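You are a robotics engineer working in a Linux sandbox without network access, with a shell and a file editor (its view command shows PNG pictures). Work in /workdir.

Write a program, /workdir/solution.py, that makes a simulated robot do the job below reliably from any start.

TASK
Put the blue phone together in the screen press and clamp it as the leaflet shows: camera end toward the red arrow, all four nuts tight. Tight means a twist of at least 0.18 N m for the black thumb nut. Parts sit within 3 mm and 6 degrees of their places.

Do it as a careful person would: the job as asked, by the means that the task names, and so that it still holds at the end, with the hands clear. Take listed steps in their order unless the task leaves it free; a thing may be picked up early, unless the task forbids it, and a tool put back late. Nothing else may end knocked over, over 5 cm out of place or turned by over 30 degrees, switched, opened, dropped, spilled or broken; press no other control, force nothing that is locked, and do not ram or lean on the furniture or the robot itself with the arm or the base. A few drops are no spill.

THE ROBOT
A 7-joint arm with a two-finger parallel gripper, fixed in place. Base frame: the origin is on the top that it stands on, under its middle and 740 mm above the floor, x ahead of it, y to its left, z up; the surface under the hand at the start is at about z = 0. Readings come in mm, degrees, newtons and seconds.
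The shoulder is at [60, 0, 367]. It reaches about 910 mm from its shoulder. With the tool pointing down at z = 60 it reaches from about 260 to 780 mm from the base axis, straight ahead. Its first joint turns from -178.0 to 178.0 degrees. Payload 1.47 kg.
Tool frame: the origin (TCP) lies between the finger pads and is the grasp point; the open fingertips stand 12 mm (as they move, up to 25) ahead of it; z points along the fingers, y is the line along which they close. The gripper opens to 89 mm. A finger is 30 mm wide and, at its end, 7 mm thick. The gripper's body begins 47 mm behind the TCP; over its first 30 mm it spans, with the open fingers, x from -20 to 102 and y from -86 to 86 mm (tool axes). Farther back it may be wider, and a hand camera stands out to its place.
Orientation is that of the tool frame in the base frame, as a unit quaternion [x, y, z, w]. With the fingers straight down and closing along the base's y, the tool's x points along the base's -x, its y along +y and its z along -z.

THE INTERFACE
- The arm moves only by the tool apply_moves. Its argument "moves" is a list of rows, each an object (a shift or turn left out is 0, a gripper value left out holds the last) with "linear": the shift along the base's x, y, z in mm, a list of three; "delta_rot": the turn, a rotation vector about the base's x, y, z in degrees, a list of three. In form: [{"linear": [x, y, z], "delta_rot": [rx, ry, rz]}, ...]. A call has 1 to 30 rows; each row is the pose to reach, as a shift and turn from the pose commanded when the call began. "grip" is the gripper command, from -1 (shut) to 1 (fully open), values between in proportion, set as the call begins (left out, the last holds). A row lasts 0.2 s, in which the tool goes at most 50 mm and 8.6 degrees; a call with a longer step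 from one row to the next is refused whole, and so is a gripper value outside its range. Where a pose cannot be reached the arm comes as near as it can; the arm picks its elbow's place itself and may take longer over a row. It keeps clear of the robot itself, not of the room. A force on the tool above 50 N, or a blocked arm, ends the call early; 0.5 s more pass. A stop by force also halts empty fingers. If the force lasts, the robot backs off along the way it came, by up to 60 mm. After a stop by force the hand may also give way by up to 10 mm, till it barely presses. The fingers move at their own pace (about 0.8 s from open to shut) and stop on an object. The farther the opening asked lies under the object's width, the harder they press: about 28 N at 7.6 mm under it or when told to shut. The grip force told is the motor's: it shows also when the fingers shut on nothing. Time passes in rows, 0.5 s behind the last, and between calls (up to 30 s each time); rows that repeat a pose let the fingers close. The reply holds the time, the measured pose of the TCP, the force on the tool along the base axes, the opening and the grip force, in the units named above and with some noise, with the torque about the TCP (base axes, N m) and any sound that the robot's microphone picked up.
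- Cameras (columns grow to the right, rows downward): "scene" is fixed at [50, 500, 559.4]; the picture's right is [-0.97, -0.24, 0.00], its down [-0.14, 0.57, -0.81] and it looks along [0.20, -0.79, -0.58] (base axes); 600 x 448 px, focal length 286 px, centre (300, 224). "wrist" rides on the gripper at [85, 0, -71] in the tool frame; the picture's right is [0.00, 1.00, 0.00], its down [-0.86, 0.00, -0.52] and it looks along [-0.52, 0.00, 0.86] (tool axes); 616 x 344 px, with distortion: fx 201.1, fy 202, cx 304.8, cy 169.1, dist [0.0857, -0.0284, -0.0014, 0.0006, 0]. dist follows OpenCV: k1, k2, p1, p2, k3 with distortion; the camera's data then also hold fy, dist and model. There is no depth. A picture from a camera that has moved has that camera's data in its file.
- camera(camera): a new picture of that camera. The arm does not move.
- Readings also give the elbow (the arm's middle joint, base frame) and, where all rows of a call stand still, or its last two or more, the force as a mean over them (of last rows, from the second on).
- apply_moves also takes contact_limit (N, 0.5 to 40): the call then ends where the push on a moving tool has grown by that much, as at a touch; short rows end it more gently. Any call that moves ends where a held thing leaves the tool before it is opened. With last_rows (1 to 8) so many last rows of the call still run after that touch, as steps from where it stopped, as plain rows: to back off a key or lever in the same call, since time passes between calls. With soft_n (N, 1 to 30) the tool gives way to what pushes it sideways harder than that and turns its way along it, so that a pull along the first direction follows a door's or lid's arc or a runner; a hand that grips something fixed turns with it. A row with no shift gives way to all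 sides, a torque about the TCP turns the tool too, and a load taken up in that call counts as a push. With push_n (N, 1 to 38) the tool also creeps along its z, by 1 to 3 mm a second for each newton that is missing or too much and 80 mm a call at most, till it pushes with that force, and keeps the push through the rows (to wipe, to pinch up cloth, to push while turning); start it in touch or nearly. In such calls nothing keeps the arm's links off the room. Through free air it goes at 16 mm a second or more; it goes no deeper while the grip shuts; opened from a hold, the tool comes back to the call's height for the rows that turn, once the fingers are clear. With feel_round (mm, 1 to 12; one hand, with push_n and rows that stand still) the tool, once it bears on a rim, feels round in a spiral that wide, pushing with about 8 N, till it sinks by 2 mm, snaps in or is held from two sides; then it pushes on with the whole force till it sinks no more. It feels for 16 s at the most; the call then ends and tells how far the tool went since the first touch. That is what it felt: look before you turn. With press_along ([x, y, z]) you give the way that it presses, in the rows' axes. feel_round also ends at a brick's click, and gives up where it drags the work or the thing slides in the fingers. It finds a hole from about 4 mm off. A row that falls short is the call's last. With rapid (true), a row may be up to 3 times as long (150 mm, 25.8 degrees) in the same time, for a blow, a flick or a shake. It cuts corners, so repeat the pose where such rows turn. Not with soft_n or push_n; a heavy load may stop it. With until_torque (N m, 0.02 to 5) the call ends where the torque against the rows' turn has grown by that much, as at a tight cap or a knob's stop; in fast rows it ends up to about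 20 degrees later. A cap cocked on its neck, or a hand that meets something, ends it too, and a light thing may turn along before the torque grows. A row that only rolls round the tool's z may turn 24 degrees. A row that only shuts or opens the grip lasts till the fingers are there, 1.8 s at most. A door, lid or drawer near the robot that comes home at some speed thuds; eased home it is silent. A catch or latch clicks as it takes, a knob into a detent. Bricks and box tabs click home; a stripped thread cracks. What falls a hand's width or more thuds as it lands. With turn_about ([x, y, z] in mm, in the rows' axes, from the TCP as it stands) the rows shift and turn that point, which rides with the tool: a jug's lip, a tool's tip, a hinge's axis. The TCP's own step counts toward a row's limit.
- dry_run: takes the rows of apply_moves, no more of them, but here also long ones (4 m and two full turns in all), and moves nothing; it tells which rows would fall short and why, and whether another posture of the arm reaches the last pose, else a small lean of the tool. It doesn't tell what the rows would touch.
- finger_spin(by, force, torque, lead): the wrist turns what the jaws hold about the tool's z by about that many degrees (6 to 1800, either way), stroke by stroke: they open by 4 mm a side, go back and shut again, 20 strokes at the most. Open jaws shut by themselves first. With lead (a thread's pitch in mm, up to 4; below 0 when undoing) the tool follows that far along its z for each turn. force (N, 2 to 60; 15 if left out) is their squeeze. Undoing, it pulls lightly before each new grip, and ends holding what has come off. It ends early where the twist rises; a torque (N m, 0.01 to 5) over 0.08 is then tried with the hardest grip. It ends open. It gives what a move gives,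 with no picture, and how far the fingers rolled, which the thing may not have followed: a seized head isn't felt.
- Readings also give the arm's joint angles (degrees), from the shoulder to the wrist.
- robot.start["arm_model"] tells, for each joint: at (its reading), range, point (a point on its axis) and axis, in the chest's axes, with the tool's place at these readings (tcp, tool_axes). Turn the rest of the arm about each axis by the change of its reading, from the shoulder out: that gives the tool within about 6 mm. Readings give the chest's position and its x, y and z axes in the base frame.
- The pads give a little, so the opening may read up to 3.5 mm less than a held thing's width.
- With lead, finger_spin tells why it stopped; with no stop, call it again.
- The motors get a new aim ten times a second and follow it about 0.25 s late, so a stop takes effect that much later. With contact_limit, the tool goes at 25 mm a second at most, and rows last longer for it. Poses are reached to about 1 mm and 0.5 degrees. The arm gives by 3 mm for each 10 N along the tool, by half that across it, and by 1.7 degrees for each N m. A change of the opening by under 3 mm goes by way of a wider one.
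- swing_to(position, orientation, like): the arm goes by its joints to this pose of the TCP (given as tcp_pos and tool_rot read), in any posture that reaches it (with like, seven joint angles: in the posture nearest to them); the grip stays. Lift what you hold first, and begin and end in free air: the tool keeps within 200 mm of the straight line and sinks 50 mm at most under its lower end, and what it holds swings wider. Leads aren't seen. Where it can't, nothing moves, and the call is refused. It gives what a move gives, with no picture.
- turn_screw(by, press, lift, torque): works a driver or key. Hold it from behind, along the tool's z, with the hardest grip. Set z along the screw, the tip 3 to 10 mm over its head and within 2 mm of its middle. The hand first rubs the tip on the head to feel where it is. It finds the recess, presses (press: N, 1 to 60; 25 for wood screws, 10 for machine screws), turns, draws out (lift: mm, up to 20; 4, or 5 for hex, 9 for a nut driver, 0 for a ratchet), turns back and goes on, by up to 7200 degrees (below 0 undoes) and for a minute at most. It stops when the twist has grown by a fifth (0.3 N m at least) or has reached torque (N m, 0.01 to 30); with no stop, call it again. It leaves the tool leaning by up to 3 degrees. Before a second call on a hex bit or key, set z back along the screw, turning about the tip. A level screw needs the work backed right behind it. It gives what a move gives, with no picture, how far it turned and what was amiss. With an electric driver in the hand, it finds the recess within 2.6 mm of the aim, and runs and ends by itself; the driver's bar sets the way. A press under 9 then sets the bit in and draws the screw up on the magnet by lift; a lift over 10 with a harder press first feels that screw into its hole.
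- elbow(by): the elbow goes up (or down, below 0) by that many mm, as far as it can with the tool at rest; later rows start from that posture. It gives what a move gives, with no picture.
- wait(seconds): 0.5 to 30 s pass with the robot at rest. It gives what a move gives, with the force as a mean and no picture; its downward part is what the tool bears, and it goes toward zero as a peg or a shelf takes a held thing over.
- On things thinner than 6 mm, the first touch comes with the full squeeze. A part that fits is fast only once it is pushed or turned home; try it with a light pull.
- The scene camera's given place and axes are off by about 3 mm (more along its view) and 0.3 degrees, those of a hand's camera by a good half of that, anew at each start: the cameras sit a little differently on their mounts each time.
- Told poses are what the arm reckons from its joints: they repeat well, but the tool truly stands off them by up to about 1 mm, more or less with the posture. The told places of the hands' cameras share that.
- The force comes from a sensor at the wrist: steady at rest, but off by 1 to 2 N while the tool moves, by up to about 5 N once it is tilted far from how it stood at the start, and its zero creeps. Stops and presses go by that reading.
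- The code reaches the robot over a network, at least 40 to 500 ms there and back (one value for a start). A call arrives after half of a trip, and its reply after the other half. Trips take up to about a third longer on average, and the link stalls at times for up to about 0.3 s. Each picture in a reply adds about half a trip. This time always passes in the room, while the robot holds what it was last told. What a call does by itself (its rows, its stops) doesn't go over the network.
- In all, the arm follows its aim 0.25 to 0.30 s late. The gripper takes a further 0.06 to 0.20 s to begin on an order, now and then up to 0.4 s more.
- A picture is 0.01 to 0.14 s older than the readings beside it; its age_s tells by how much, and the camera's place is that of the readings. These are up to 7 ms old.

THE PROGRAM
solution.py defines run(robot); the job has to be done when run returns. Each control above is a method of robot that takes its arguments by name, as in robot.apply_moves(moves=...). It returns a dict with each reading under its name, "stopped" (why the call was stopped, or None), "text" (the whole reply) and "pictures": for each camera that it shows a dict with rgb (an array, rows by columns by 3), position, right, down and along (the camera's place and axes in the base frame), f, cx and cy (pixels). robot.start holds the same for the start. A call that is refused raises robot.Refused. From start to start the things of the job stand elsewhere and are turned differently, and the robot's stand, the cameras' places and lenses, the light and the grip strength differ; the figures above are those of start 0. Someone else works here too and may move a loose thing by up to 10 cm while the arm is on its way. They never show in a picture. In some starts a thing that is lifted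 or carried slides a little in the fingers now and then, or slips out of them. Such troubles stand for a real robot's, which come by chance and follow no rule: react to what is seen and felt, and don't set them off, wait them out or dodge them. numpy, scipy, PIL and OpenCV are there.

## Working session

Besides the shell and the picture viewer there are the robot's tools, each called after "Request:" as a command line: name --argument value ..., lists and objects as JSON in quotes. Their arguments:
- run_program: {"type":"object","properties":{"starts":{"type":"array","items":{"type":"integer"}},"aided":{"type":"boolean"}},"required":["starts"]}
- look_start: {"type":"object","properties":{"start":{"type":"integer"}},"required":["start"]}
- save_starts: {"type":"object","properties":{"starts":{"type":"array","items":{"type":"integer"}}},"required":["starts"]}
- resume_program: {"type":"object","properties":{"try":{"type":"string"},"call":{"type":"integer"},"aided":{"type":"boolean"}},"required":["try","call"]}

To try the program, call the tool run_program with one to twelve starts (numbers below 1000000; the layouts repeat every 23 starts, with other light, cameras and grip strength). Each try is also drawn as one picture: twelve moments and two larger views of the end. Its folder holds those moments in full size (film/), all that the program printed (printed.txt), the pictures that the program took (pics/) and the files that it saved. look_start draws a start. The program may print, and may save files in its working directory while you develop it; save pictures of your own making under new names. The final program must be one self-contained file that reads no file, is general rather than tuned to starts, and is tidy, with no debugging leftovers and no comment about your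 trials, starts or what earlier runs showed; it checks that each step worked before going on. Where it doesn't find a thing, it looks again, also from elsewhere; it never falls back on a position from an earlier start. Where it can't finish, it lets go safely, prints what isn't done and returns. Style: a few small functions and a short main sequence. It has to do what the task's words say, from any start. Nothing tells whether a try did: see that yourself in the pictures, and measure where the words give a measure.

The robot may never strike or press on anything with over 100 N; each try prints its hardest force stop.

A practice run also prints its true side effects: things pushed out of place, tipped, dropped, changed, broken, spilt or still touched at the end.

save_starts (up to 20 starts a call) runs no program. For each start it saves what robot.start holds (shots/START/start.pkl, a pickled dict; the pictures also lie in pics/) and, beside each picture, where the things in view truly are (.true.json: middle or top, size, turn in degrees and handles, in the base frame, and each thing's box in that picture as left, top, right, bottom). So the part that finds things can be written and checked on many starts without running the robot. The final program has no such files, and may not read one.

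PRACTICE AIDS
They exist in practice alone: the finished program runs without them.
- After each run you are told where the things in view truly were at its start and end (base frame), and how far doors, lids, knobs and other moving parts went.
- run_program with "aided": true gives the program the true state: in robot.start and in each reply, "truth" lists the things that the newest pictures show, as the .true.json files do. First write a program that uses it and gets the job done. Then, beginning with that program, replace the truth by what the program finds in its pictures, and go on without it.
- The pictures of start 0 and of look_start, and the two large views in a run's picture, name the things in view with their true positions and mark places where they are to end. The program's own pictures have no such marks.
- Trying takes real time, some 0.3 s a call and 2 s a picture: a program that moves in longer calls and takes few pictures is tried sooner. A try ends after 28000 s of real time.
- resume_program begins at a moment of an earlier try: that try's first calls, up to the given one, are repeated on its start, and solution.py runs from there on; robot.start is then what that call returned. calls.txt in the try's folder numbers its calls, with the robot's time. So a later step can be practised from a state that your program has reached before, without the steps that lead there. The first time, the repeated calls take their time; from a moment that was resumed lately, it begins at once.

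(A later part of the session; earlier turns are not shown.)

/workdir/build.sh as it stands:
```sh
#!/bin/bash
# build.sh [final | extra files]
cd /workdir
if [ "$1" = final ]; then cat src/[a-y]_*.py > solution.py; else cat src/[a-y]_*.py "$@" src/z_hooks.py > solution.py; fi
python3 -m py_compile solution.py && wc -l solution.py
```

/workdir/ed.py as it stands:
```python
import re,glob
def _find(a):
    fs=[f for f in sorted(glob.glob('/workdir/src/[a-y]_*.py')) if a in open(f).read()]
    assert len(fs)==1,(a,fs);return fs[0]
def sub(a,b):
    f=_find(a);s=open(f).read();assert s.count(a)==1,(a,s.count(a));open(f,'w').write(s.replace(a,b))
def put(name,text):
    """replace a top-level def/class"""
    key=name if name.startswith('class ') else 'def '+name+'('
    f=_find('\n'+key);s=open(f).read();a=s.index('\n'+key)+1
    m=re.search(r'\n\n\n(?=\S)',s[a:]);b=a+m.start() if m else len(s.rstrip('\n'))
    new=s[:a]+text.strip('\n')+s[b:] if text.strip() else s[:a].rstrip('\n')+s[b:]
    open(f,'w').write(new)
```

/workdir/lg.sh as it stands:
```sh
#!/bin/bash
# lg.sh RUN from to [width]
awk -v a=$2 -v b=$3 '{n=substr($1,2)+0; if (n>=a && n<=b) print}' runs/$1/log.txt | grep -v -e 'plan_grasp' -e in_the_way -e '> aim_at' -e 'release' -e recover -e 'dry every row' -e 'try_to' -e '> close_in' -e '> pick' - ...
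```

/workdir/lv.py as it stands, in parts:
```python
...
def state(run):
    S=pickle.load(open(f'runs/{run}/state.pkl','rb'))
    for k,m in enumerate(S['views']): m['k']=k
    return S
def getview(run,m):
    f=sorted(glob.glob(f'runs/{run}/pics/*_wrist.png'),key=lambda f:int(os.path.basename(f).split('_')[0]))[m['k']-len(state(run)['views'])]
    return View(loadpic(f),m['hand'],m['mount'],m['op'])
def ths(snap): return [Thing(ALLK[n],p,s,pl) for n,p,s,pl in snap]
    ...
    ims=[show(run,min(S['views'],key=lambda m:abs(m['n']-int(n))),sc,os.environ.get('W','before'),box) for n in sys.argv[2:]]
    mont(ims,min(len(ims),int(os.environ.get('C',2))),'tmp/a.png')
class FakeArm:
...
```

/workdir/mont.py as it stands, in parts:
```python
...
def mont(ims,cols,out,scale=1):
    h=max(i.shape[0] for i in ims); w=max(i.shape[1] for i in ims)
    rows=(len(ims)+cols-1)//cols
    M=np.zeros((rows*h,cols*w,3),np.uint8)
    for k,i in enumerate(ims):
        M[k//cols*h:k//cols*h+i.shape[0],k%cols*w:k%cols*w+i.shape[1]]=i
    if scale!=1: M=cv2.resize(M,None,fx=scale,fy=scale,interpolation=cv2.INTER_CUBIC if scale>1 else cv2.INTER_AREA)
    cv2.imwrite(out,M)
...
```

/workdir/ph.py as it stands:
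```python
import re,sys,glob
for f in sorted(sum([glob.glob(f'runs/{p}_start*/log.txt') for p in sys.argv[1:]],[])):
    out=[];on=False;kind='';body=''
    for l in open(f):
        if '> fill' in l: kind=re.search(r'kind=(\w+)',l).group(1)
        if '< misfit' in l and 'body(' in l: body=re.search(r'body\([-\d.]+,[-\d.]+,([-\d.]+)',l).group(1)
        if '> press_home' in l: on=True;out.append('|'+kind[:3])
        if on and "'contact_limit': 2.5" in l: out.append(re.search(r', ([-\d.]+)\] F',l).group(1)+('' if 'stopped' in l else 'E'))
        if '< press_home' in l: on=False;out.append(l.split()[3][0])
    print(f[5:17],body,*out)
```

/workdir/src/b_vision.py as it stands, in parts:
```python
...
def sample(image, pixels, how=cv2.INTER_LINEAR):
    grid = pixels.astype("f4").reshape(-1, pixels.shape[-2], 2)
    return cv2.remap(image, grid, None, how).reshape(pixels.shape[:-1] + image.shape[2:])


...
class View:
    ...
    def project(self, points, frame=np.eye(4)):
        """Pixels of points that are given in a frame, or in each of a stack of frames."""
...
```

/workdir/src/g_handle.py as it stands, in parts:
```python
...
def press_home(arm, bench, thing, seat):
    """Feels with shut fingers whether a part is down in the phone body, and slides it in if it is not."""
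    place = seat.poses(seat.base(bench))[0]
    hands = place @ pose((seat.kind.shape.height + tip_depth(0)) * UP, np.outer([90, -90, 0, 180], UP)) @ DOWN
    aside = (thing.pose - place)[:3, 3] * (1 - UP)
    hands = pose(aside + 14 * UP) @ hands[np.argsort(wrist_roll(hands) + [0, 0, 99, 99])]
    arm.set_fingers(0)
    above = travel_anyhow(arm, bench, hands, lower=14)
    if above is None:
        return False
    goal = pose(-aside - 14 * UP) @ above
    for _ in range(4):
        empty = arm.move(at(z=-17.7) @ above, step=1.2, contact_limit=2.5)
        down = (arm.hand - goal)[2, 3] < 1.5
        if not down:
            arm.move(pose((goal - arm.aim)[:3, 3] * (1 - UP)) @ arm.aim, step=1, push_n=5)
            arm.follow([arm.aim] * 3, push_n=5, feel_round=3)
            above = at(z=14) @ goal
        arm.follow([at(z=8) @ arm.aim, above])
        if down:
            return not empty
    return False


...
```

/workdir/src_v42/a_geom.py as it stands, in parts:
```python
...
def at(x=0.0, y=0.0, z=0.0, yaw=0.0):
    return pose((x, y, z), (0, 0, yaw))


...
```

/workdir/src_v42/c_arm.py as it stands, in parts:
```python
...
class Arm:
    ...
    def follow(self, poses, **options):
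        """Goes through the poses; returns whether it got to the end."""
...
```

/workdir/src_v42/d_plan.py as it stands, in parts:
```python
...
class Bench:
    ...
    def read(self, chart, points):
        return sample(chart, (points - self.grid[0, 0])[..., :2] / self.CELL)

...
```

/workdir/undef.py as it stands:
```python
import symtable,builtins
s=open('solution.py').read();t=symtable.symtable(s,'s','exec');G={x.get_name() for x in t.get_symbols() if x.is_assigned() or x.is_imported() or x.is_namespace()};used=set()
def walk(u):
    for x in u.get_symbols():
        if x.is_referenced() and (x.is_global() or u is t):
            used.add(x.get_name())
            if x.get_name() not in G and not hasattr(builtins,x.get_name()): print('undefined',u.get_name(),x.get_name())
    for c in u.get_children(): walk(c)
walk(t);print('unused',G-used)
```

```bash
cd /workdir && ./lg.sh 043_start247 340 396 170 | grep -v -e look -e elbow | grep -A16 '> press_home'
```

```text
[346] > press_home battery(190.3,-380.7,24.7 y-89.9 t5.3)s0.77  
[347] mv 3 {'grip': -1.0} 722.8 [181.0,-320.9,108.5] F [0.2,-0.3,0.3] op 0.0 21.8 j57 -64 68 M -0.01 
[349] mv 17 {} 727.6 [190.4,-381.3,79.5] F [0.1,-0.1,0.4] op 0.0 21.5 j57 -52 -34 M 0.0 
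[350] mv 1 {'cl': 6} 729.1 [190.3,-380.9,63.7] F [0.1,-0.1,0.3] op 0.0 21.2 j57 -56 -31 M 0.0 
[352] mv 15 {'cl': 2.5} 733.8 [190.5,-380.7,53.6] F [0.0,-0.2,0.4] op 0.0 21.7 j57 -30 -49 M 0.0 row 11: touch
[353] mv 11 {'push_n': 5} 736.9 [190.6,-389.9,50.6] F [0.0,4.0,7.7] op 0.0 22.6 j57 -30 -49 M 0.01 
[354] mv 3 {'push_n': 5,'feel_round': 3} 754.0 [192.6,-389.4,50.5] F [-2.7,2.1,5.8] op 0.0 22.2 j57 -34 -47 M 0.03 
[355] mv 2 {} 755.4 [192.4,-391.4,62.8] F [0.2,-0.1,0.1] op 0.0 21.1 j57 -31 -48 M 0.0 
[356] mv 14 {'cl': 2.5} 758.8 [190.2,-392.1,50.5] F [0.0,0.3,0.6] op 0.0 21.8 j57 -34 -46 M 0.0 row 13: touch
[357] mv 2 {} 760.1 [190.3,-390.6,64.6] F [-0.1,-0.4,0.2] op 0.0 21.7 j57 -32 -48 M 0.0 
[357] < press_home True battery(190.3,-380.7,24.7 y-89.9 t5.3)s0.77
[359] mv 11 {} 764.1 [260.4,-620.4,81.1] F [0.0,0.1,-0.1] op 0.0 21.1 j57 -20 -54 M -0.01 
[362] < inspect [ board(321.3,-638.2,8.5 y-95.5 t1.1)s0.79] board(321.3,-638.2,8.5 y-95.5 t1.1)s0.79
[362] > leaflet_shift board(321.3,-638.2,8.5 y-95.5 t1.1)s0.79 prop(511.2,-405.4,130.0 y-90.0 t60.5)s0.00 
[362] < leaflet_shift -0.00 board(321.3,-638.2,8.5 y-95.5 t1.1)s0.79 prop(511.2,-405.4,130.0 y-90.0 t60.5)s0.00
[362] > push_level board(321.3,-638.2,8.5 y-95.5 t1.1)s0.79 
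[362] < push_level False board(321.3,-638.2,8.5 y-95.5 t1.1)s0.79
--
[389] > press_home board(190.6,-444.4,21.6 y-88.8 t0.0)s0.65  
[390] mv 3 {'grip': -1.0} 819.7 [180.7,-381.0,98.6] F [0.3,-0.2,0.1] op 0.0 22.6 j57 -54 51 M -0.02 
[392] mv 16 {} 824.3 [190.7,-444.6,80.3] F [0.2,-0.1,0.2] op 0.0 22.7 j57 -50 -39 M 0.0 
[393] mv 1 {'cl': 6} 825.9 [191.1,-443.8,64.7] F [0.1,0.1,0.0] op 0.0 22.7 j57 -53 -37 M 0.0 
[395] mv 15 {'cl': 2.5} 831.4 [191.2,-444.2,51.1] F [0.0,-0.1,0.4] op 0.0 22.2 j57 -26 -55 M 0.0 row 14: touch
[396] mv 2 {} 832.7 [189.5,-443.4,64.4] F [0.5,0.2,0.0] op 0.0 22.4 j57 -28 -53 M -0.01 
[396] < press_home True board(190.6,-444.4,21.6 y-88.8 t0.0)s0.65
[396] end plate(322.1,-416.0,0.1 y88.6 t0.0)s0.80 (11.1,131.6,0.1 y178.5 t0.0) False
[396] end nut(400.3,-560.3,0.0 y-0.0 t0.0)s0.83 (155.4,209.7,-0.0 y90.0 t0.0) False
[396] end screen(122.1,-643.8,5.6 y-7.9 t5.1)s0.87 (238.7,-68.5,5.6 y82.1 t5.1) False
[396] end nut(451.6,-662.2,0.0 y0.0 t0.0)s0.84 (257.3,260.9,-0.0 y90.0 t0.0) False
[396] end nut(380.9,-692.6,0.0 y-0.0 t0.0)s0.85 (287.7,190.2,-0.0 y90.0 t0.0) False
[396] end nut(536.5,-656.0,0.0 y-0.0 t0.0)s0.86 (251.3,345.8,-0.0 y90.0 t0.0) False
[396] end block(217.7,-463.3,12.0 y-90.1 t0.0)s0.60 (58.3,27.1,12.0 y-0.2 t0.0) True
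[396] end block(163.0,-346.3,12.0 y90.8 t0.0)s0.64 (-58.8,-27.4,12.0 y-179.3 t0.0) True
[396] end block(163.6,-464.3,12.0 y179.2 t0.0)s0.66 (59.2,-27.0,12.0 y-90.9 t0.0) True
[396] end nut(228.8,-46.5,0.0 y-0.0 t0.0)s0.48 (-358.6,38.7,0.1 y90.0 t0.0) False
```

```bash
cd /workdir && python3 - <<'E'
from ed import *
sub('''step=1, push_n=5)
            arm.follow([arm.aim] * 3, push_n=5, feel_round=3)
            above = at(z=14) @ goal
''','''step=1, push_n=5)
            above = at(z=14) @ goal
        if (arm.hand - goal)[2, 3] > 1.5:
            arm.follow([arm.aim] * 3, push_n=5, feel_round=3)
''')
E
./build.sh; python3 undef.py; cp -r src src_v44; grep -l "Error" runs/0[34]*/printed.txt | while read f; do echo $f $(grep Error $f | tail -1 | cut -c1-100); done
```

```text
1957 solution.py
unused set()
runs/031_start118/printed.txt RuntimeError: dev cap
runs/031_start141/printed.txt RuntimeError: dev cap
runs/031_start95/printed.txt RuntimeError: dev cap
runs/039_start111/printed.txt RuntimeError: dev cap
runs/039_start135/printed.txt RuntimeError: dev cap
runs/039_start136/printed.txt RuntimeError: dev cap
runs/039_start141/printed.txt RuntimeError: dev cap
runs/039_start146/printed.txt RuntimeError: dev cap
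runs/039_start95/printed.txt RuntimeError: dev cap
```

Request:
run_program --starts '[300,301,302,303,304,305,306,307,308,309,310,311]'

```text
start 300: the program ran to its end; ended at 3004 s after 1476 calls; force stops 0; side effects: none; picture: runs/044_start300/film.png
truly, at the start (base frame, mm): cream corner block middle [269.0, -227.0, 11.0], turned 143.0 degrees; cream corner block middle [215.0, -218.0, 11.0], turned 5.0 degrees; cream corner block middle [481.0, -146.0, 11.0], turned -124.0 degrees; cream corner block middle [409.0, -175.0, 11.0], turned 133.0 degrees; red press pad middle [45.0, -247.0, 4.0], turned 65.0 degrees; red press pad middle [284.0, -124.0, 4.0], turned 15.0 degrees; blue phone body middle [5.0, -459.0, 4.0], turned 118.0 degrees; small main board middle [309.0, -632.0, 11.0], turned -107.0 degrees; slim black battery middle [351.0, -557.0, 8.0], turned -91.0 degrees; white touch screen middle [113.0, -675.0, 7.0], turned -4.0 degrees; clear press plate middle [335.0, -410.0, 16.0], turned -90.0 degrees; yellow buffer middle [142.0, -177.0, 5.0], turned -117.0 degrees; yellow buffer middle [324.0, -220.0, 5.0], turned -152.0 degrees; yellow buffer middle [99.0, -364.0, 5.0], turned -67.0 degrees; black thumb nut middle [119.0, -480.0, 7.0], turned -169.0 degrees; black thumb nut middle [448.0, -707.0, 7.0], turned 81.0 degrees
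truly, at the end (base frame, mm): cream corner block middle [162.0, -346.0, 23.0], turned 90.0 degrees; cream corner block middle [217.0, -346.0, 23.0], turned 0.0 degrees; cream corner block middle [218.0, -464.0, 23.0], turned -90.0 degrees; cream corner block middle [162.0, -464.0, 23.0], turned -180.0 degrees; red press pad middle [190.0, -405.0, 34.0], turned -90.0 degrees; clear press plate middle [190.0, -405.0, 54.0], turned -90.0 degrees; black thumb nut middle [150.0, -491.0, 62.0], turned 89.0 degrees; black thumb nut middle [230.0, -319.0, 62.0], turned -24.0 degrees; black thumb nut middle [230.0, -491.0, 62.0], turned 173.0 degrees; black thumb nut middle [150.0, -319.0, 62.0], turned 8.0 degrees; black dust cap middle [230.0, -49.0, 14.0], turned -90.0 degrees; press leaflet middle [510.0, -439.0, 133.0], turned -92.0 degrees; black dust cap middle [230.0, -5.0, 14.0], turned -90.0 degrees; white cell spacer middle [150.0, 15.0, 6.0], turned -88.0 degrees; blue button cap middle [230.0, 37.0, 14.0], turned -90.0 degrees; orange hood middle [320.0, 35.0, 32.0], turned -90.0 degrees
[250] the press pad is gone
[288] the press pad has slid in the fingers
[323] the phone body is gone
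[358] the phone body has slid in the fingers
[556] the press plate slipped out of the fingers
The phone is assembled and clamped.
calls 1476 pics 171 cpu 296 wall 3446

start 301: the program ran to its end; ended at 2835 s after 1450 calls; force stops 0; side effects: none; picture: runs/044_start301/film.png
truly, at the start (base frame, mm): cream corner block middle [356.0, -102.0, 11.0], turned 59.0 degrees; cream corner block middle [384.0, -240.0, 11.0], turned 83.0 degrees; cream corner block middle [418.0, -61.0, 11.0], turned 108.0 degrees; cream corner block middle [482.0, -129.0, 11.0], turned -129.0 degrees; red press pad middle [225.0, -246.0, 4.0], turned -5.0 degrees; red press pad middle [236.0, -113.0, 4.0], turned -5.0 degrees; blue phone body middle [231.0, -573.0, 4.0], turned 89.0 degrees; small main board middle [346.0, -661.0, 9.0], turned -89.0 degrees; slim black battery middle [310.0, -573.0, 11.0], turned -75.0 degrees; white touch screen middle [195.0, -655.0, 10.0], turned 1.0 degrees; clear press plate middle [338.0, -414.0, 16.0], turned -88.0 degrees; yellow buffer middle [257.0, -361.0, 5.0], turned -106.0 degrees; yellow buffer middle [339.0, -210.0, 5.0], turned -4.0 degrees; yellow buffer middle [50.0, -311.0, 5.0], turned -8.0 degrees; yellow buffer middle [414.0, -123.0, 5.0], turned 32.0 degrees; black thumb nut middle [42.0, -489.0, 7.0], turned -96.0 degrees
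truly, at the end (base frame, mm): cream corner block middle [218.0, -346.0, 23.0], turned 0.0 degrees; cream corner block middle [162.0, -346.0, 23.0], turned 90.0 degrees; cream corner block middle [218.0, -464.0, 23.0], turned -90.0 degrees; cream corner block middle [163.0, -464.0, 23.0], turned -180.0 degrees; red press pad middle [190.0, -405.0, 34.0], turned 90.0 degrees; white touch screen middle [189.0, -406.0, 29.0], turned -90.0 degrees; clear press plate middle [190.0, -404.0, 54.0], turned -90.0 degrees; black thumb nut middle [150.0, -319.0, 62.0], turned 161.0 degrees; black thumb nut middle [230.0, -319.0, 62.0], turned -164.0 degrees; black thumb nut middle [150.0, -491.0, 62.0], turned 156.0 degrees; black thumb nut middle [230.0, -491.0, 62.0], turned 171.0 degrees; black dust cap middle [230.0, -49.0, 14.0], turned -90.0 degrees; press leaflet middle [536.0, -406.0, 133.0], turned -90.0 degrees; black dust cap middle [230.0, -5.0, 14.0], turned -90.0 degrees; white cell spacer middle [150.0, 15.0, 6.0], turned -88.0 degrees
[646] the buffer has moved
The phone is assembled and clamped.
calls 1450 pics 161 cpu 285 wall 3298

start 302: the program ran to its end; ended at 2757 s after 1420 calls; force stops 0; side effects: none; picture: runs/044_start302/film.png
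truly, at the start (base frame, mm): cream corner block middle [160.0, 465.0, 11.0], turned -14.0 degrees; cream corner block middle [379.0, 465.0, 11.0], turned 105.0 degrees; cream corner block middle [524.0, 401.0, 11.0], turned -3.0 degrees; cream corner block middle [375.0, 392.0, 11.0], turned 73.0 degrees; red press pad middle [242.0, 308.0, 4.0], turned -14.0 degrees; red press pad middle [263.0, 399.0, 4.0], turned 2.0 degrees; blue phone body middle [285.0, -185.0, 4.0], turned 178.0 degrees; small main board middle [372.0, -97.0, 12.0], turned -85.0 degrees; slim black battery middle [392.0, 6.0, 10.0], turned -97.0 degrees; white touch screen middle [231.0, -102.0, 10.0], turned 3.0 degrees; clear press plate middle [389.0, 178.0, 16.0], turned -98.0 degrees; yellow buffer middle [73.0, 448.0, 5.0], turned 87.0 degrees; yellow buffer middle [353.0, 325.0, 5.0], turned -3.0 degrees; yellow buffer middle [439.0, 405.0, 5.0], turned -12.0 degrees; yellow buffer middle [120.0, 252.0, 5.0], turned -170.0 degrees; black thumb nut middle [434.0, -66.0, 7.0], turned 144.0 degrees
truly, at the end (base frame, mm): cream corner block middle [268.0, 86.0, 23.0], turned -90.0 degrees; cream corner block middle [268.0, 204.0, 23.0], turned 0.0 degrees; cream corner block middle [213.0, 86.0, 23.0], turned 180.0 degrees; cream corner block middle [213.0, 204.0, 23.0], turned 90.0 degrees; red press pad middle [240.0, 145.0, 16.0], turned -90.0 degrees; red press pad middle [240.0, 145.0, 34.0], turned 90.0 degrees; blue phone body middle [241.0, 144.0, 24.0], turned -90.0 degrees; white touch screen middle [240.0, 145.0, 29.0], turned -90.0 degrees; clear press plate middle [239.0, 145.0, 54.0], turned -90.0 degrees; yellow buffer middle [280.0, 59.0, 51.0], turned 11.0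 degrees; yellow buffer middle [200.0, 59.0, 51.0], turned 101.0 degrees; black thumb nut middle [280.0, 59.0, 62.0], turned -168.0 degrees; black thumb nut middle [280.0, 231.0, 62.0], turned 122.0 degrees; black thumb nut middle [200.0, 59.0, 62.0], turned 149.0 degrees; black thumb nut middle [200.0, 231.0, 62.0], turned -130.0 degrees; black dust cap middle [280.0, 501.0, 14.0], turned -90.0 degrees
[169] the corner block slipped out of the fingers
[313] the battery slipped out of the fingers
[354] the battery may have toppled
[376] the battery is gone
[670] the thumb nut slipped out of the fingers
[697] something is in the way of the arm
The phone is assembled and clamped.
calls 1420 pics 175 cpu 324 wall 3329

start 303: the program ran to its end; ended at 2636 s after 1308 calls; force stops 0; side effects: none; picture: runs/044_start303/film.png
truly, at the start (base frame, mm): cream corner block middle [318.0, 41.0, 11.0], turned -70.0 degrees; cream corner block middle [379.0, 137.0, 11.0], turned 174.0 degrees; cream corner block middle [388.0, 316.0, 11.0], turned -90.0 degrees; cream corner block middle [334.0, 266.0, 11.0], turned 109.0 degrees; red press pad middle [281.0, -168.0, 4.0], turned 86.0 degrees; red press pad middle [191.0, 102.0, 4.0], turned -135.0 degrees; blue phone body middle [511.0, -204.0, 4.0], turned -141.0 degrees; small main board middle [684.0, -161.0, 12.0], turned -45.0 degrees; slim black battery middle [656.0, -87.0, 8.0], turned -64.0 degrees; white touch screen middle [600.0, -268.0, 10.0], turned 45.0 degrees; clear press plate middle [519.0, 20.0, 16.0], turned -39.0 degrees; yellow buffer middle [340.0, 168.0, 5.0], turned 144.0 degrees; yellow buffer middle [344.0, 88.0, 5.0], turned -10.0 degrees; yellow buffer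 middle [253.0, 187.0, 5.0], turned 158.0 degrees; yellow buffer middle [383.0, 67.0, 5.0], turned -7.0 degrees; black thumb nut middle [786.0, -95.0, 7.0], turned -136.0 degrees
truly, at the end (base frame, mm): cream corner block middle [443.0, -143.0, 23.0], turned -135.0 degrees; cream corner block middle [359.0, -59.0, 23.0], turned 135.0 degrees; cream corner block middle [399.0, -20.0, 23.0], turned 45.0 degrees; cream corner block middle [482.0, -104.0, 23.0], turned -45.0 degrees; red press pad middle [421.0, -81.0, 34.0], turned 135.0 degrees; clear press plate middle [421.0, -82.0, 54.0], turned -45.0 degrees; black thumb nut middle [510.0, -114.0, 62.0], turned 133.0 degrees; black thumb nut middle [388.0, 8.0, 62.0], turned -113.0 degrees; black thumb nut middle [453.0, -170.0, 62.0], turned 144.0 degrees; black thumb nut middle [332.0, -49.0, 62.0], turned 172.0 degrees; press leaflet middle [663.0, 139.0, 133.0], turned -46.0 degrees; white cell spacer middle [95.0, 187.0, 6.0], turned -43.0 degrees
[250] the press pad has slid in the fingers
[420] the press pad has slid in the fingers
[464] the press plate slipped out of the fingers
[942] the thumb nut has moved
The phone is assembled and clamped.
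calls 1308 pics 154 cpu 261 wall 3143

start 304: the program ran to its end; ended at 2511 s after 1344 calls; force stops 0; side effects: none; picture: runs/044_start304/film.png
truly, at the start (base frame, mm): cream corner block middle [351.0, 157.0, 11.0], turned -79.0 degrees; cream corner block middle [391.0, -220.0, 11.0], turned -43.0 degrees; cream corner block middle [408.0, 212.0, 11.0], turned 110.0 degrees; cream corner block middle [464.0, 289.0, 11.0], turned -97.0 degrees; red press pad middle [342.0, -89.0, 4.0], turned 67.0 degrees; red press pad middle [400.0, 99.0, 4.0], turned 47.0 degrees; blue phone body middle [477.0, -425.0, 4.0], turned -58.0 degrees; small main board middle [779.0, -222.0, 10.0], turned -37.0 degrees; slim black battery middle [656.0, -199.0, 2.0], turned -59.0 degrees; white touch screen middle [545.0, -391.0, 6.0], turned 28.0 degrees; clear press plate middle [587.0, -40.0, 16.0], turned -48.0 degrees; yellow buffer middle [474.0, 49.0, 5.0], turned -133.0 degrees; yellow buffer middle [230.0, -64.0, 5.0], turned 174.0 degrees; yellow buffer middle [515.0, 101.0, 5.0], turned 71.0 degrees; yellow buffer middle [498.0, 148.0, 5.0], turned 107.0 degrees; black thumb nut middle [853.0, -195.0, 7.0], turned 164.0 degrees
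truly, at the end (base frame, mm): cream corner block middle [469.0, -91.0, 23.0], turned 45.0 degrees; cream corner block middle [514.0, -214.0, 23.0], turned -135.0 degrees; cream corner block middle [430.0, -130.0, 23.0], turned 135.0 degrees; cream corner block middle [552.0, -174.0, 23.0], turned -45.0 degrees; red press pad middle [491.0, -152.0, 34.0], turned 135.0 degrees; clear press plate middle [491.0, -152.0, 54.0], turned -45.0 degrees; black thumb nut middle [581.0, -185.0, 62.0], turned -103.0 degrees; black thumb nut middle [459.0, -63.0, 62.0], turned 121.0 degrees; black thumb nut middle [524.0, -241.0, 62.0], turned 28.0 degrees; black thumb nut middle [402.0, -120.0, 62.0], turned 157.0 degrees; press leaflet middle [734.0, 91.0, 133.0], turned -45.0 degrees; white cell spacer middle [166.0, 117.0, 6.0], turned -43.0 degrees
[133] the corner block is not where it seemed to be
[596] no way to take the buffer
The phone is assembled and clamped.
calls 1344 pics 150 cpu 261 wall 3054

start 305: the program ran to its end; ended at 2645 s after 1387 calls; force stops 0; side effects: none; picture: runs/044_start305/film.png
truly, at the start (base frame, mm): cream corner block middle [447.0, 230.0, 11.0], turned -23.0 degrees; cream corner block middle [346.0, 70.0, 11.0], turned -168.0 degrees; cream corner block middle [388.0, 149.0, 11.0], turned -43.0 degrees; cream corner block middle [440.0, 67.0, 11.0], turned -102.0 degrees; red press pad middle [379.0, -47.0, 4.0], turned 49.0 degrees; red press pad middle [286.0, -12.0, 4.0], turned 39.0 degrees; blue phone body middle [523.0, -345.0, 4.0], turned 45.0 degrees; small main board middle [711.0, -155.0, 10.0], turned -54.0 degrees; slim black battery middle [653.0, -238.0, 2.0], turned -45.0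 degrees; white touch screen middle [668.0, -338.0, 10.0], turned 48.0 degrees; clear press plate middle [588.0, -52.0, 16.0], turned -38.0 degrees; yellow buffer middle [495.0, 45.0, 5.0], turned -31.0 degrees; yellow buffer middle [462.0, 131.0, 5.0], turned -112.0 degrees; yellow buffer middle [237.0, -115.0, 5.0], turned 83.0 degrees; yellow buffer middle [463.0, 21.0, 5.0], turned 12.0 degrees; black thumb nut middle [785.0, -167.0, 7.0], turned 63.0 degrees
truly, at the end (base frame, mm): cream corner block middle [553.0, -174.0, 23.0], turned -45.0 degrees; cream corner block middle [430.0, -130.0, 23.0], turned 135.0 degrees; cream corner block middle [469.0, -91.0, 23.0], turned 45.0 degrees; cream corner block middle [514.0, -213.0, 23.0], turned -135.0 degrees; red press pad middle [492.0, -152.0, 34.0], turned -45.0 degrees; clear press plate middle [491.0, -152.0, 54.0], turned -45.0 degrees; black thumb nut middle [402.0, -120.0, 62.0], turned 38.0 degrees; black thumb nut middle [459.0, -63.0, 62.0], turned 176.0 degrees; black thumb nut middle [581.0, -185.0, 62.0], turned 112.0 degrees; black thumb nut middle [524.0, -241.0, 62.0], turned 75.0 degrees; black dust cap middle [268.0, 128.0, 14.0], turned -45.0 degrees; press leaflet middle [734.0, 91.0, 133.0], turned -45.0 degrees; black dust cap middle [237.0, 159.0, 14.0], turned -45.0 degrees; white cell spacer middle [166.0, 117.0, 6.0], turned -43.0 degrees
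[244] the press pad has moved
[284] the phone body has slid in the fingers
[402] the touch screen slipped out of the fingers
The phone is assembled and clamped.
calls 1387 pics 162 cpu 264 wall 3209

start 306: the program ran to its end; ended at 2924 s after 1602 calls; force stops 1, the hardest at 50 N; side effects: none; picture: runs/044_start306/film.png
truly, at the start (base frame, mm): cream corner block middle [354.0, 164.0, 11.0], turned 130.0 degrees; cream corner block middle [336.0, 115.0, 11.0], turned 130.0 degrees; cream corner block middle [400.0, 145.0, 11.0], turned 40.0 degrees; cream corner block middle [370.0, 313.0, 11.0], turned -67.0 degrees; red press pad middle [266.0, -158.0, 4.0], turned -153.0 degrees; red press pad middle [263.0, 6.0, 4.0], turned 60.0 degrees; blue phone body middle [569.0, -197.0, 4.0], turned -141.0 degrees; small main board middle [714.0, -176.0, 8.0], turned -25.0 degrees; slim black battery middle [630.0, -95.0, 11.0], turned -47.0 degrees; white touch screen middle [599.0, -260.0, 10.0], turned 45.0 degrees; clear press plate middle [527.0, 18.0, 16.0], turned -45.0 degrees; yellow buffer middle [600.0, 55.0, 5.0], turned 119.0 degrees; yellow buffer middle [479.0, -191.0, 5.0], turned 178.0 degrees; yellow buffer middle [368.0, 45.0, 5.0], turned 39.0 degrees; black thumb nut middle [667.0, -30.0, 7.0], turned -38.0 degrees; black thumb nut middle [822.0, -77.0, 7.0], turned -146.0 degrees
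truly, at the end (base frame, mm): cream corner block middle [359.0, -59.0, 23.0], turned 135.0 degrees; cream corner block middle [398.0, -20.0, 23.0], turned 45.0 degrees; cream corner block middle [443.0, -143.0, 23.0], turned -135.0 degrees; cream corner block middle [482.0, -104.0, 23.0], turned -45.0 degrees; red press pad middle [422.0, -82.0, 34.0], turned 135.0 degrees; clear press plate middle [421.0, -81.0, 54.0], turned 135.0 degrees; black thumb nut middle [510.0, -114.0, 62.0], turned -80.0 degrees; black thumb nut middle [332.0, -49.0, 62.0], turned -91.0 degrees; black thumb nut middle [388.0, 8.0, 62.0], turned 31.0 degrees; black thumb nut middle [453.0, -170.0, 62.0], turned 157.0 degrees; press leaflet middle [666.0, 162.0, 133.0], turned -45.0 degrees; white cell spacer middle [95.0, 187.0, 6.0], turned -43.0 degrees
[163] something is in the way of the arm
[169] something is in the way of the arm
[175] something is in the way of the arm
[175] the corner block does not get to its place as it is held
[265] the press pad is gone
[295] the press pad has slid in the fingers
[339] the phone body has moved
[377] the battery is gone
[542] the press pad has slid in the fingers
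[575] the press pad has slid in the fingers
[607] the press pad has slid in the fingers
[635] the press pad has slid in the fingers
[1143] the fingers missed the thumb nut
[1147] the thumb nut is not where it seemed to be
The phone is assembled and clamped.
calls 1602 pics 185 cpu 307 wall 3558

start 307: the program ran to its end; ended at 2641 s after 1427 calls; force stops 0; side effects: none; picture: runs/044_start307/film.png
truly, at the start (base frame, mm): cream corner block middle [311.0, -119.0, 11.0], turned -48.0 degrees; cream corner block middle [391.0, 229.0, 11.0], turned -40.0 degrees; cream corner block middle [397.0, 320.0, 11.0], turned 28.0 degrees; cream corner block middle [425.0, 184.0, 11.0], turned 68.0 degrees; red press pad middle [298.0, 24.0, 4.0], turned 47.0 degrees; red press pad middle [228.0, 68.0, 4.0], turned 41.0 degrees; blue phone body middle [446.0, -304.0, 4.0], turned -61.0 degrees; small main board middle [614.0, -86.0, 12.0], turned -14.0 degrees; slim black battery middle [560.0, -177.0, 2.0], turned -64.0 degrees; white touch screen middle [634.0, -258.0, 9.0], turned 47.0 degrees; clear press plate middle [511.0, 51.0, 16.0], turned -36.0 degrees; yellow buffer middle [354.0, 195.0, 5.0], turned 20.0 degrees; yellow buffer middle [342.0, 259.0, 5.0], turned 28.0 degrees; yellow buffer middle [260.0, 199.0, 5.0], turned 23.0 degrees; yellow buffer middle [352.0, 105.0, 5.0], turned 45.0 degrees; black thumb nut middle [683.0, -60.0, 7.0], turned -30.0 degrees
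truly, at the end (base frame, mm): cream corner block middle [443.0, -143.0, 23.0], turned -135.0 degrees; cream corner block middle [360.0, -59.0, 23.0], turned 135.0 degrees; cream corner block middle [398.0, -20.0, 23.0], turned 45.0 degrees; cream corner block middle [482.0, -104.0, 23.0], turned -45.0 degrees; red press pad middle [421.0, -82.0, 16.0], turned -45.0 degrees; red press pad middle [421.0, -82.0, 34.0], turned -45.0 degrees; blue phone body middle [420.0, -81.0, 24.0], turned -45.0 degrees; clear press plate middle [421.0, -81.0, 54.0], turned -45.0 degrees; black thumb nut middle [332.0, -49.0, 62.0], turned -70.0 degrees; black thumb nut middle [510.0, -114.0, 62.0], turned 172.0 degrees; black thumb nut middle [388.0, 8.0, 62.0], turned -3.0 degrees; black thumb nut middle [453.0, -170.0, 62.0], turned 89.0 degrees; press leaflet middle [663.0, 166.0, 133.0], turned -44.0 degrees; white cell spacer middle [95.0, 187.0, 6.0], turned -43.0 degrees
The phone is assembled and clamped.
calls 1427 pics 140 cpu 244 wall 3319

start 308: the program ran to its end; ended at 2592 s after 1403 calls; force stops 0; side effects: none; picture: runs/044_start308/film.png
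truly, at the start (base frame, mm): cream corner block middle [506.0, -136.0, 11.0], turned -22.0 degrees; cream corner block middle [-19.0, -183.0, 11.0], turned 64.0 degrees; cream corner block middle [410.0, -82.0, 11.0], turned 163.0 degrees; cream corner block middle [338.0, -139.0, 11.0], turned -85.0 degrees; red press pad middle [104.0, -243.0, 4.0], turned 2.0 degrees; red press pad middle [219.0, -160.0, 4.0], turned -178.0 degrees; blue phone body middle [128.0, -547.0, 4.0], turned 168.0 degrees; small main board middle [316.0, -661.0, 12.0], turned -85.0 degrees; slim black battery middle [264.0, -575.0, 2.0], turned -104.0 degrees; white touch screen middle [200.0, -657.0, 10.0], turned -1.0 degrees; clear press plate middle [350.0, -391.0, 16.0], turned -80.0 degrees; yellow buffer middle [98.0, -169.0, 5.0], turned -102.0 degrees; yellow buffer middle [234.0, -93.0, 5.0], turned 71.0 degrees; yellow buffer middle [324.0, -259.0, 5.0], turned -122.0 degrees; yellow buffer middle [386.0, -149.0, 5.0], turned 50.0 degrees; black thumb nut middle [384.0, -561.0, 7.0], turned -2.0 degrees
truly, at the end (base frame, mm): cream corner block middle [162.0, -464.0, 23.0], turned -180.0 degrees; cream corner block middle [218.0, -346.0, 23.0], turned 0.0 degrees; cream corner block middle [162.0, -346.0, 23.0], turned 90.0 degrees; cream corner block middle [218.0, -464.0, 23.0], turned -90.0 degrees; red press pad middle [190.0, -406.0, 34.0], turned -90.0 degrees; white touch screen middle [191.0, -406.0, 29.0], turned -90.0 degrees; clear press plate middle [190.0, -405.0, 54.0], turned -90.0 degrees; black thumb nut middle [230.0, -491.0, 62.0], turned 90.0 degrees; black thumb nut middle [230.0, -319.0, 62.0], turned 125.0 degrees; black thumb nut middle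 [150.0, -319.0, 62.0], turned -157.0 degrees; black thumb nut middle [150.0, -491.0, 62.0], turned -110.0 degrees; black dust cap middle [230.0, -49.0, 14.0], turned -90.0 degrees; press leaflet middle [536.0, -404.0, 133.0], turned -90.0 degrees; black dust cap middle [230.0, -5.0, 14.0], turned -90.0 degrees; white cell spacer middle [150.0, 15.0, 6.0], turned -88.0 degrees; blue button cap middle [230.0, 37.0, 14.0], turned -90.0 degrees
[131] the corner block is not where it seemed to be
The phone is assembled and clamped.
calls 1403 pics 161 cpu 263 wall 3102

start 309: the program ran to its end; ended at 2282 s after 1233 calls; force stops 0; side effects: none; picture: runs/044_start309/film.png
truly, at the start (base frame, mm): cream corner block middle [386.0, -209.0, 11.0], turned 112.0 degrees; cream corner block middle [206.0, -131.0, 11.0], turned 57.0 degrees; cream corner block middle [370.0, 355.0, 11.0], turned -168.0 degrees; cream corner block middle [363.0, 234.0, 11.0], turned 76.0 degrees; red press pad middle [309.0, 14.0, 4.0], turned 45.0 degrees; red press pad middle [216.0, 113.0, 4.0], turned -119.0 degrees; blue phone body middle [502.0, -239.0, 4.0], turned 43.0 degrees; small main board middle [699.0, -116.0, 4.0], turned -39.0 degrees; slim black battery middle [593.0, -151.0, 2.0], turned -53.0 degrees; white touch screen middle [612.0, -252.0, 10.0], turned 43.0 degrees; clear press plate middle [497.0, 22.0, 16.0], turned -51.0 degrees; yellow buffer middle [545.0, 102.0, 5.0], turned -150.0 degrees; yellow buffer middle [399.0, 141.0, 5.0], turned -26.0 degrees; yellow buffer middle [377.0, 99.0, 5.0], turned -19.0 degrees; yellow buffer middle [325.0, 261.0, 5.0], turned -56.0 degrees; black thumb nut middle [641.0, -37.0, 7.0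], turned -102.0 degrees
truly, at the end (base frame, mm): cream corner block middle [482.0, -104.0, 23.0], turned -45.0 degrees; cream corner block middle [398.0, -20.0, 23.0], turned 45.0 degrees; cream corner block middle [443.0, -142.0, 23.0], turned -135.0 degrees; cream corner block middle [360.0, -59.0, 23.0], turned 135.0 degrees; red press pad middle [421.0, -82.0, 34.0], turned -45.0 degrees; clear press plate middle [421.0, -82.0, 54.0], turned 135.0 degrees; black thumb nut middle [510.0, -114.0, 62.0], turned -145.0 degrees; black thumb nut middle [388.0, 8.0, 62.0], turned -48.0 degrees; black thumb nut middle [332.0, -49.0, 62.0], turned 96.0 degrees; black thumb nut middle [453.0, -170.0, 62.0], turned -32.0 degrees; press leaflet middle [664.0, 162.0, 133.0], turned -45.0 degrees; black dust cap middle [166.0, 230.0, 14.0], turned -45.0 degrees; white cell spacer middle [95.0, 187.0, 6.0], turned -43.0 degrees
[129] the corner block is gone
The phone is assembled and clamped.
calls 1233 pics 144 cpu 234 wall 2849

start 310: the program ran to its end; ended at 2535 s after 1412 calls; force stops 0; side effects: none; picture: runs/044_start310/film.png
truly, at the start (base frame, mm): cream corner block middle [356.0, -68.0, 11.0], turned -139.0 degrees; cream corner block middle [428.0, -185.0, 11.0], turned -86.0 degrees; cream corner block middle [528.0, -96.0, 11.0], turned 120.0 degrees; cream corner block middle [91.0, -209.0, 11.0], turned -121.0 degrees; red press pad middle [268.0, -189.0, 4.0], turned -10.0 degrees; red press pad middle [243.0, -72.0, 4.0], turned 19.0 degrees; blue phone body middle [82.0, -484.0, 4.0], turned -162.0 degrees; small main board middle [426.0, -602.0, 3.0], turned -78.0 degrees; slim black battery middle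 [261.0, -518.0, 2.0], turned -79.0 degrees; white touch screen middle [240.0, -606.0, 10.0], turned -2.0 degrees; clear press plate middle [397.0, -354.0, 16.0], turned -88.0 degrees; yellow buffer middle [149.0, -380.0, 5.0], turned 36.0 degrees; yellow buffer middle [315.0, 17.0, 5.0], turned 91.0 degrees; yellow buffer middle [383.0, -126.0, 5.0], turned -124.0 degrees; yellow buffer middle [361.0, -184.0, 5.0], turned 13.0 degrees; black thumb nut middle [458.0, -488.0, 7.0], turned -88.0 degrees
truly, at the end (base frame, mm): cream corner block middle [268.0, -414.0, 23.0], turned -90.0 degrees; cream corner block middle [213.0, -296.0, 23.0], turned 88.0 degrees; cream corner block middle [268.0, -296.0, 23.0], turned 0.0 degrees; cream corner block middle [212.0, -414.0, 23.0], turned 180.0 degrees; red press pad middle [240.0, -355.0, 34.0], turned -90.0 degrees; blue phone body middle [240.0, -356.0, 24.0], turned -90.0 degrees; clear press plate middle [240.0, -355.0, 54.0], turned -90.0 degrees; black thumb nut middle [280.0, -441.0, 62.0], turned 1.0 degrees; black thumb nut middle [200.0, -441.0, 62.0], turned -24.0 degrees; black thumb nut middle [200.0, -269.0, 62.0], turned 50.0 degrees; black thumb nut middle [280.0, -269.0, 62.0], turned -85.0 degrees; press leaflet middle [588.0, -358.0, 133.0], turned -90.0 degrees; white cell spacer middle [200.0, 65.0, 6.0], turned -88.0 degrees
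[294] the phone body slipped out of the fingers
[483] the buffer slipped out of the fingers
[522] the buffer may have toppled
The phone is assembled and clamped.
calls 1412 pics 171 cpu 292 wall 3124

start 311: the program ran to its end; ended at 2608 s after 1315 calls; force stops 0; side effects: none; picture: runs/044_start311/film.png
truly, at the start (base frame, mm): cream corner block middle [452.0, 98.0, 11.0], turned 26.0 degrees; cream corner block middle [444.0, 244.0, 11.0], turned 16.0 degrees; cream corner block middle [362.0, 238.0, 11.0], turned -101.0 degrees; cream corner block middle [501.0, 125.0, 11.0], turned 3.0 degrees; red press pad middle [358.0, 24.0, 4.0], turned 41.0 degrees; red press pad middle [222.0, 36.0, 4.0], turned -127.0 degrees; blue phone body middle [534.0, -289.0, 4.0], turned 99.0 degrees; small main board middle [693.0, -208.0, 9.0], turned -42.0 degrees; slim black battery middle [661.0, -139.0, 11.0], turned -44.0 degrees; white touch screen middle [634.0, -295.0, 10.0], turned 45.0 degrees; clear press plate middle [562.0, -18.0, 16.0], turned -45.0 degrees; yellow buffer middle [367.0, -179.0, 5.0], turned -116.0 degrees; yellow buffer middle [355.0, 151.0, 5.0], turned -126.0 degrees; yellow buffer middle [404.0, 202.0, 5.0], turned -101.0 degrees; yellow buffer middle [346.0, -132.0, 5.0], turned -93.0 degrees; black thumb nut middle [743.0, -267.0, 7.0], turned 172.0 degrees
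truly, at the end (base frame, mm): cream corner block middle [434.0, -55.0, 23.0], turned 44.0 degrees; cream corner block middle [478.0, -178.0, 23.0], turned -135.0 degrees; cream corner block middle [395.0, -95.0, 23.0], turned 135.0 degrees; cream corner block middle [517.0, -139.0, 23.0], turned -45.0 degrees; red press pad middle [456.0, -117.0, 16.0], turned -45.0 degrees; red press pad middle [456.0, -117.0, 34.0], turned 135.0 degrees; blue phone body middle [456.0, -116.0, 24.0], turned -45.0 degrees; clear press plate middle [457.0, -117.0, 54.0], turned -45.0 degrees; black thumb nut middle [489.0, -206.0, 62.0], turned 157.0 degrees; black thumb nut middle [545.0, -149.0, 62.0], turned -55.0 degrees; black thumb nut middle [367.0, -84.0, 62.0], turned -55.0 degrees; black thumb nut middle [424.0, -28.0, 62.0], turned 31.0 degrees; press leaflet middle [699.0, 126.0, 133.0], turned -45.0 degrees; white cell spacer middle [131.0, 152.0, 6.0], turned -43.0 degrees
[341] the main board slipped out of the fingers
[379] the main board may have toppled
The phone is assembled and clamped.
calls 1315 pics 157 cpu 279 wall 3121
```

```bash
cd /workdir && cat > vf.py <<'E'
"""vf.py RUN: per try, the body before the screen goes on, the screen seated; prints touch heights and last twists"""
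from lv import *
import re
ims=[]
for d in sorted(glob.glob(f'runs/{sys.argv[1]}_*')):
    run=os.path.basename(d);s=open(d+'/log.txt').read();S=state(run)
    ns=[int(m[1]) for m in re.finditer(r'\[(\d+)\] < fill',s)]
    for k in (7,8):
        if len(ns)<=k: ims.append(np.zeros((150,260,3),'u1'));continue
        m=max((m for m in S['views'] if m['n']<=ns[k]),key=lambda m:m['n']);v=getview(run,m);P=ths(m['after'])[0].pose
        g=np.stack([*np.meshgrid(np.linspace(-78,104,260),np.linspace(52,-52,150)),np.full((150,260),27.)],-1)
        im=np.ascontiguousarray(np.uint8(sample(v.rgb,v.project(g,P)))[...,::-1]);cv2.putText(im,run[-3:],(3,14),0,.5,(255,0,255),1);ims.append(im)
    tw=[]
    for blk in s.split('> check_nut')[1:]:
        Ms=[float(x) for x in re.findall(r' M (-?[\d.]+)',blk.split('< check_nut')[0])];tw.append(round(max(Ms)-np.median(Ms),2))
    print(run,'twists',tw,'leaflet slides',s.count('> slide_leaflet'))
mont(ims,6,'tmp/a.png')
E
python3 vf.py 044; python3 ph.py 044 | cut -c1-200; grep -h -e '^\[[0-9]*\] bench' -e 'slide_leaflet' runs/044_start30[03]/log.txt | cut -c1-220
```

```text
044_start300 twists [np.float64(0.12), np.float64(0.24), np.float64(0.13), np.float64(0.27)] leaflet slides 0
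044_start301 twists [np.float64(0.29), np.float64(0.34), np.float64(0.13), np.float64(0.14)] leaflet slides 2
044_start302 twists [np.float64(0.17), np.float64(0.17), np.float64(0.32), np.float64(0.32)] leaflet slides 0
044_start303 twists [np.float64(0.31), np.float64(0.3), np.float64(0.26), np.float64(0.3)] leaflet slides 0
044_start304 twists [np.float64(0.3), np.float64(0.26), np.float64(0.14), np.float64(0.3)] leaflet slides 0
044_start305 twists [np.float64(0.14), np.float64(0.3), np.float64(0.21), np.float64(0.3)] leaflet slides 0
044_start306 twists [np.float64(0.33), np.float64(0.16), np.float64(0.19), np.float64(0.13)] leaflet slides 2
044_start307 twists [np.float64(0.3), np.float64(0.14), np.float64(0.09), np.float64(0.07)] leaflet slides 0
044_start308 twists [np.float64(0.29), np.float64(0.31), np.float64(0.09), np.float64(0.29)] leaflet slides 2
044_start309 twists [np.float64(0.35), np.float64(0.3), np.float64(0.33), np.float64(0.31)] leaflet slides 0
044_start310 twists [np.float64(0.24), np.float64(0.3), np.float64(0.32), np.float64(0.38)] leaflet slides 2
044_start311 twists [np.float64(0.32), np.float64(0.3), np.float64(0.37), np.float64(0.32)] leaflet slides 0
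044_start300 19.9 |bat 50.4 T |mai 50.9 T
044_start301 20.1 |bat 50.6 T |mai 51.1 T
044_start302 19.7 |bat 50.2 T |mai 50.7 T
044_start303 19.8 |bat 50.3 T |mai 50.8 T
044_start304 20.0 |bat 50.1 T |mai 50.6 T
044_start305 19.7 |bat 50.6 T |mai 51.1 T
044_start306 19.8 |bat 50.1 T |mai 50.5 T
044_start307 20.0 |bat 50.3 T |mai 51.0 T
044_start308 19.9 |bat 50.1 T |mai 50.6 T
044_start309 20.0 |bat 50.4 T |mai 51.0 T
044_start310 20.0 |bat 50.0 T |mai 50.7 T
044_start311 19.5 |bat 50.4 T |mai 51.0 T
[24] bench press(191.0,-404.9,0.0 y-90.1 t0.0)s0.00 ['(-613.3,231.5,-0.4 y0.0 t60.7)', '(30.9,226.6,0.1 y0.1 t59.9)']
[22] bench press(420.7,-82.2,-0.0 y-44.8 t0.0)s0.00 ['(14.6,231.7,0.3 y-0.6 t60.3)', '(-609.3,240.0,3.4 y0.0 t59.6)']
```

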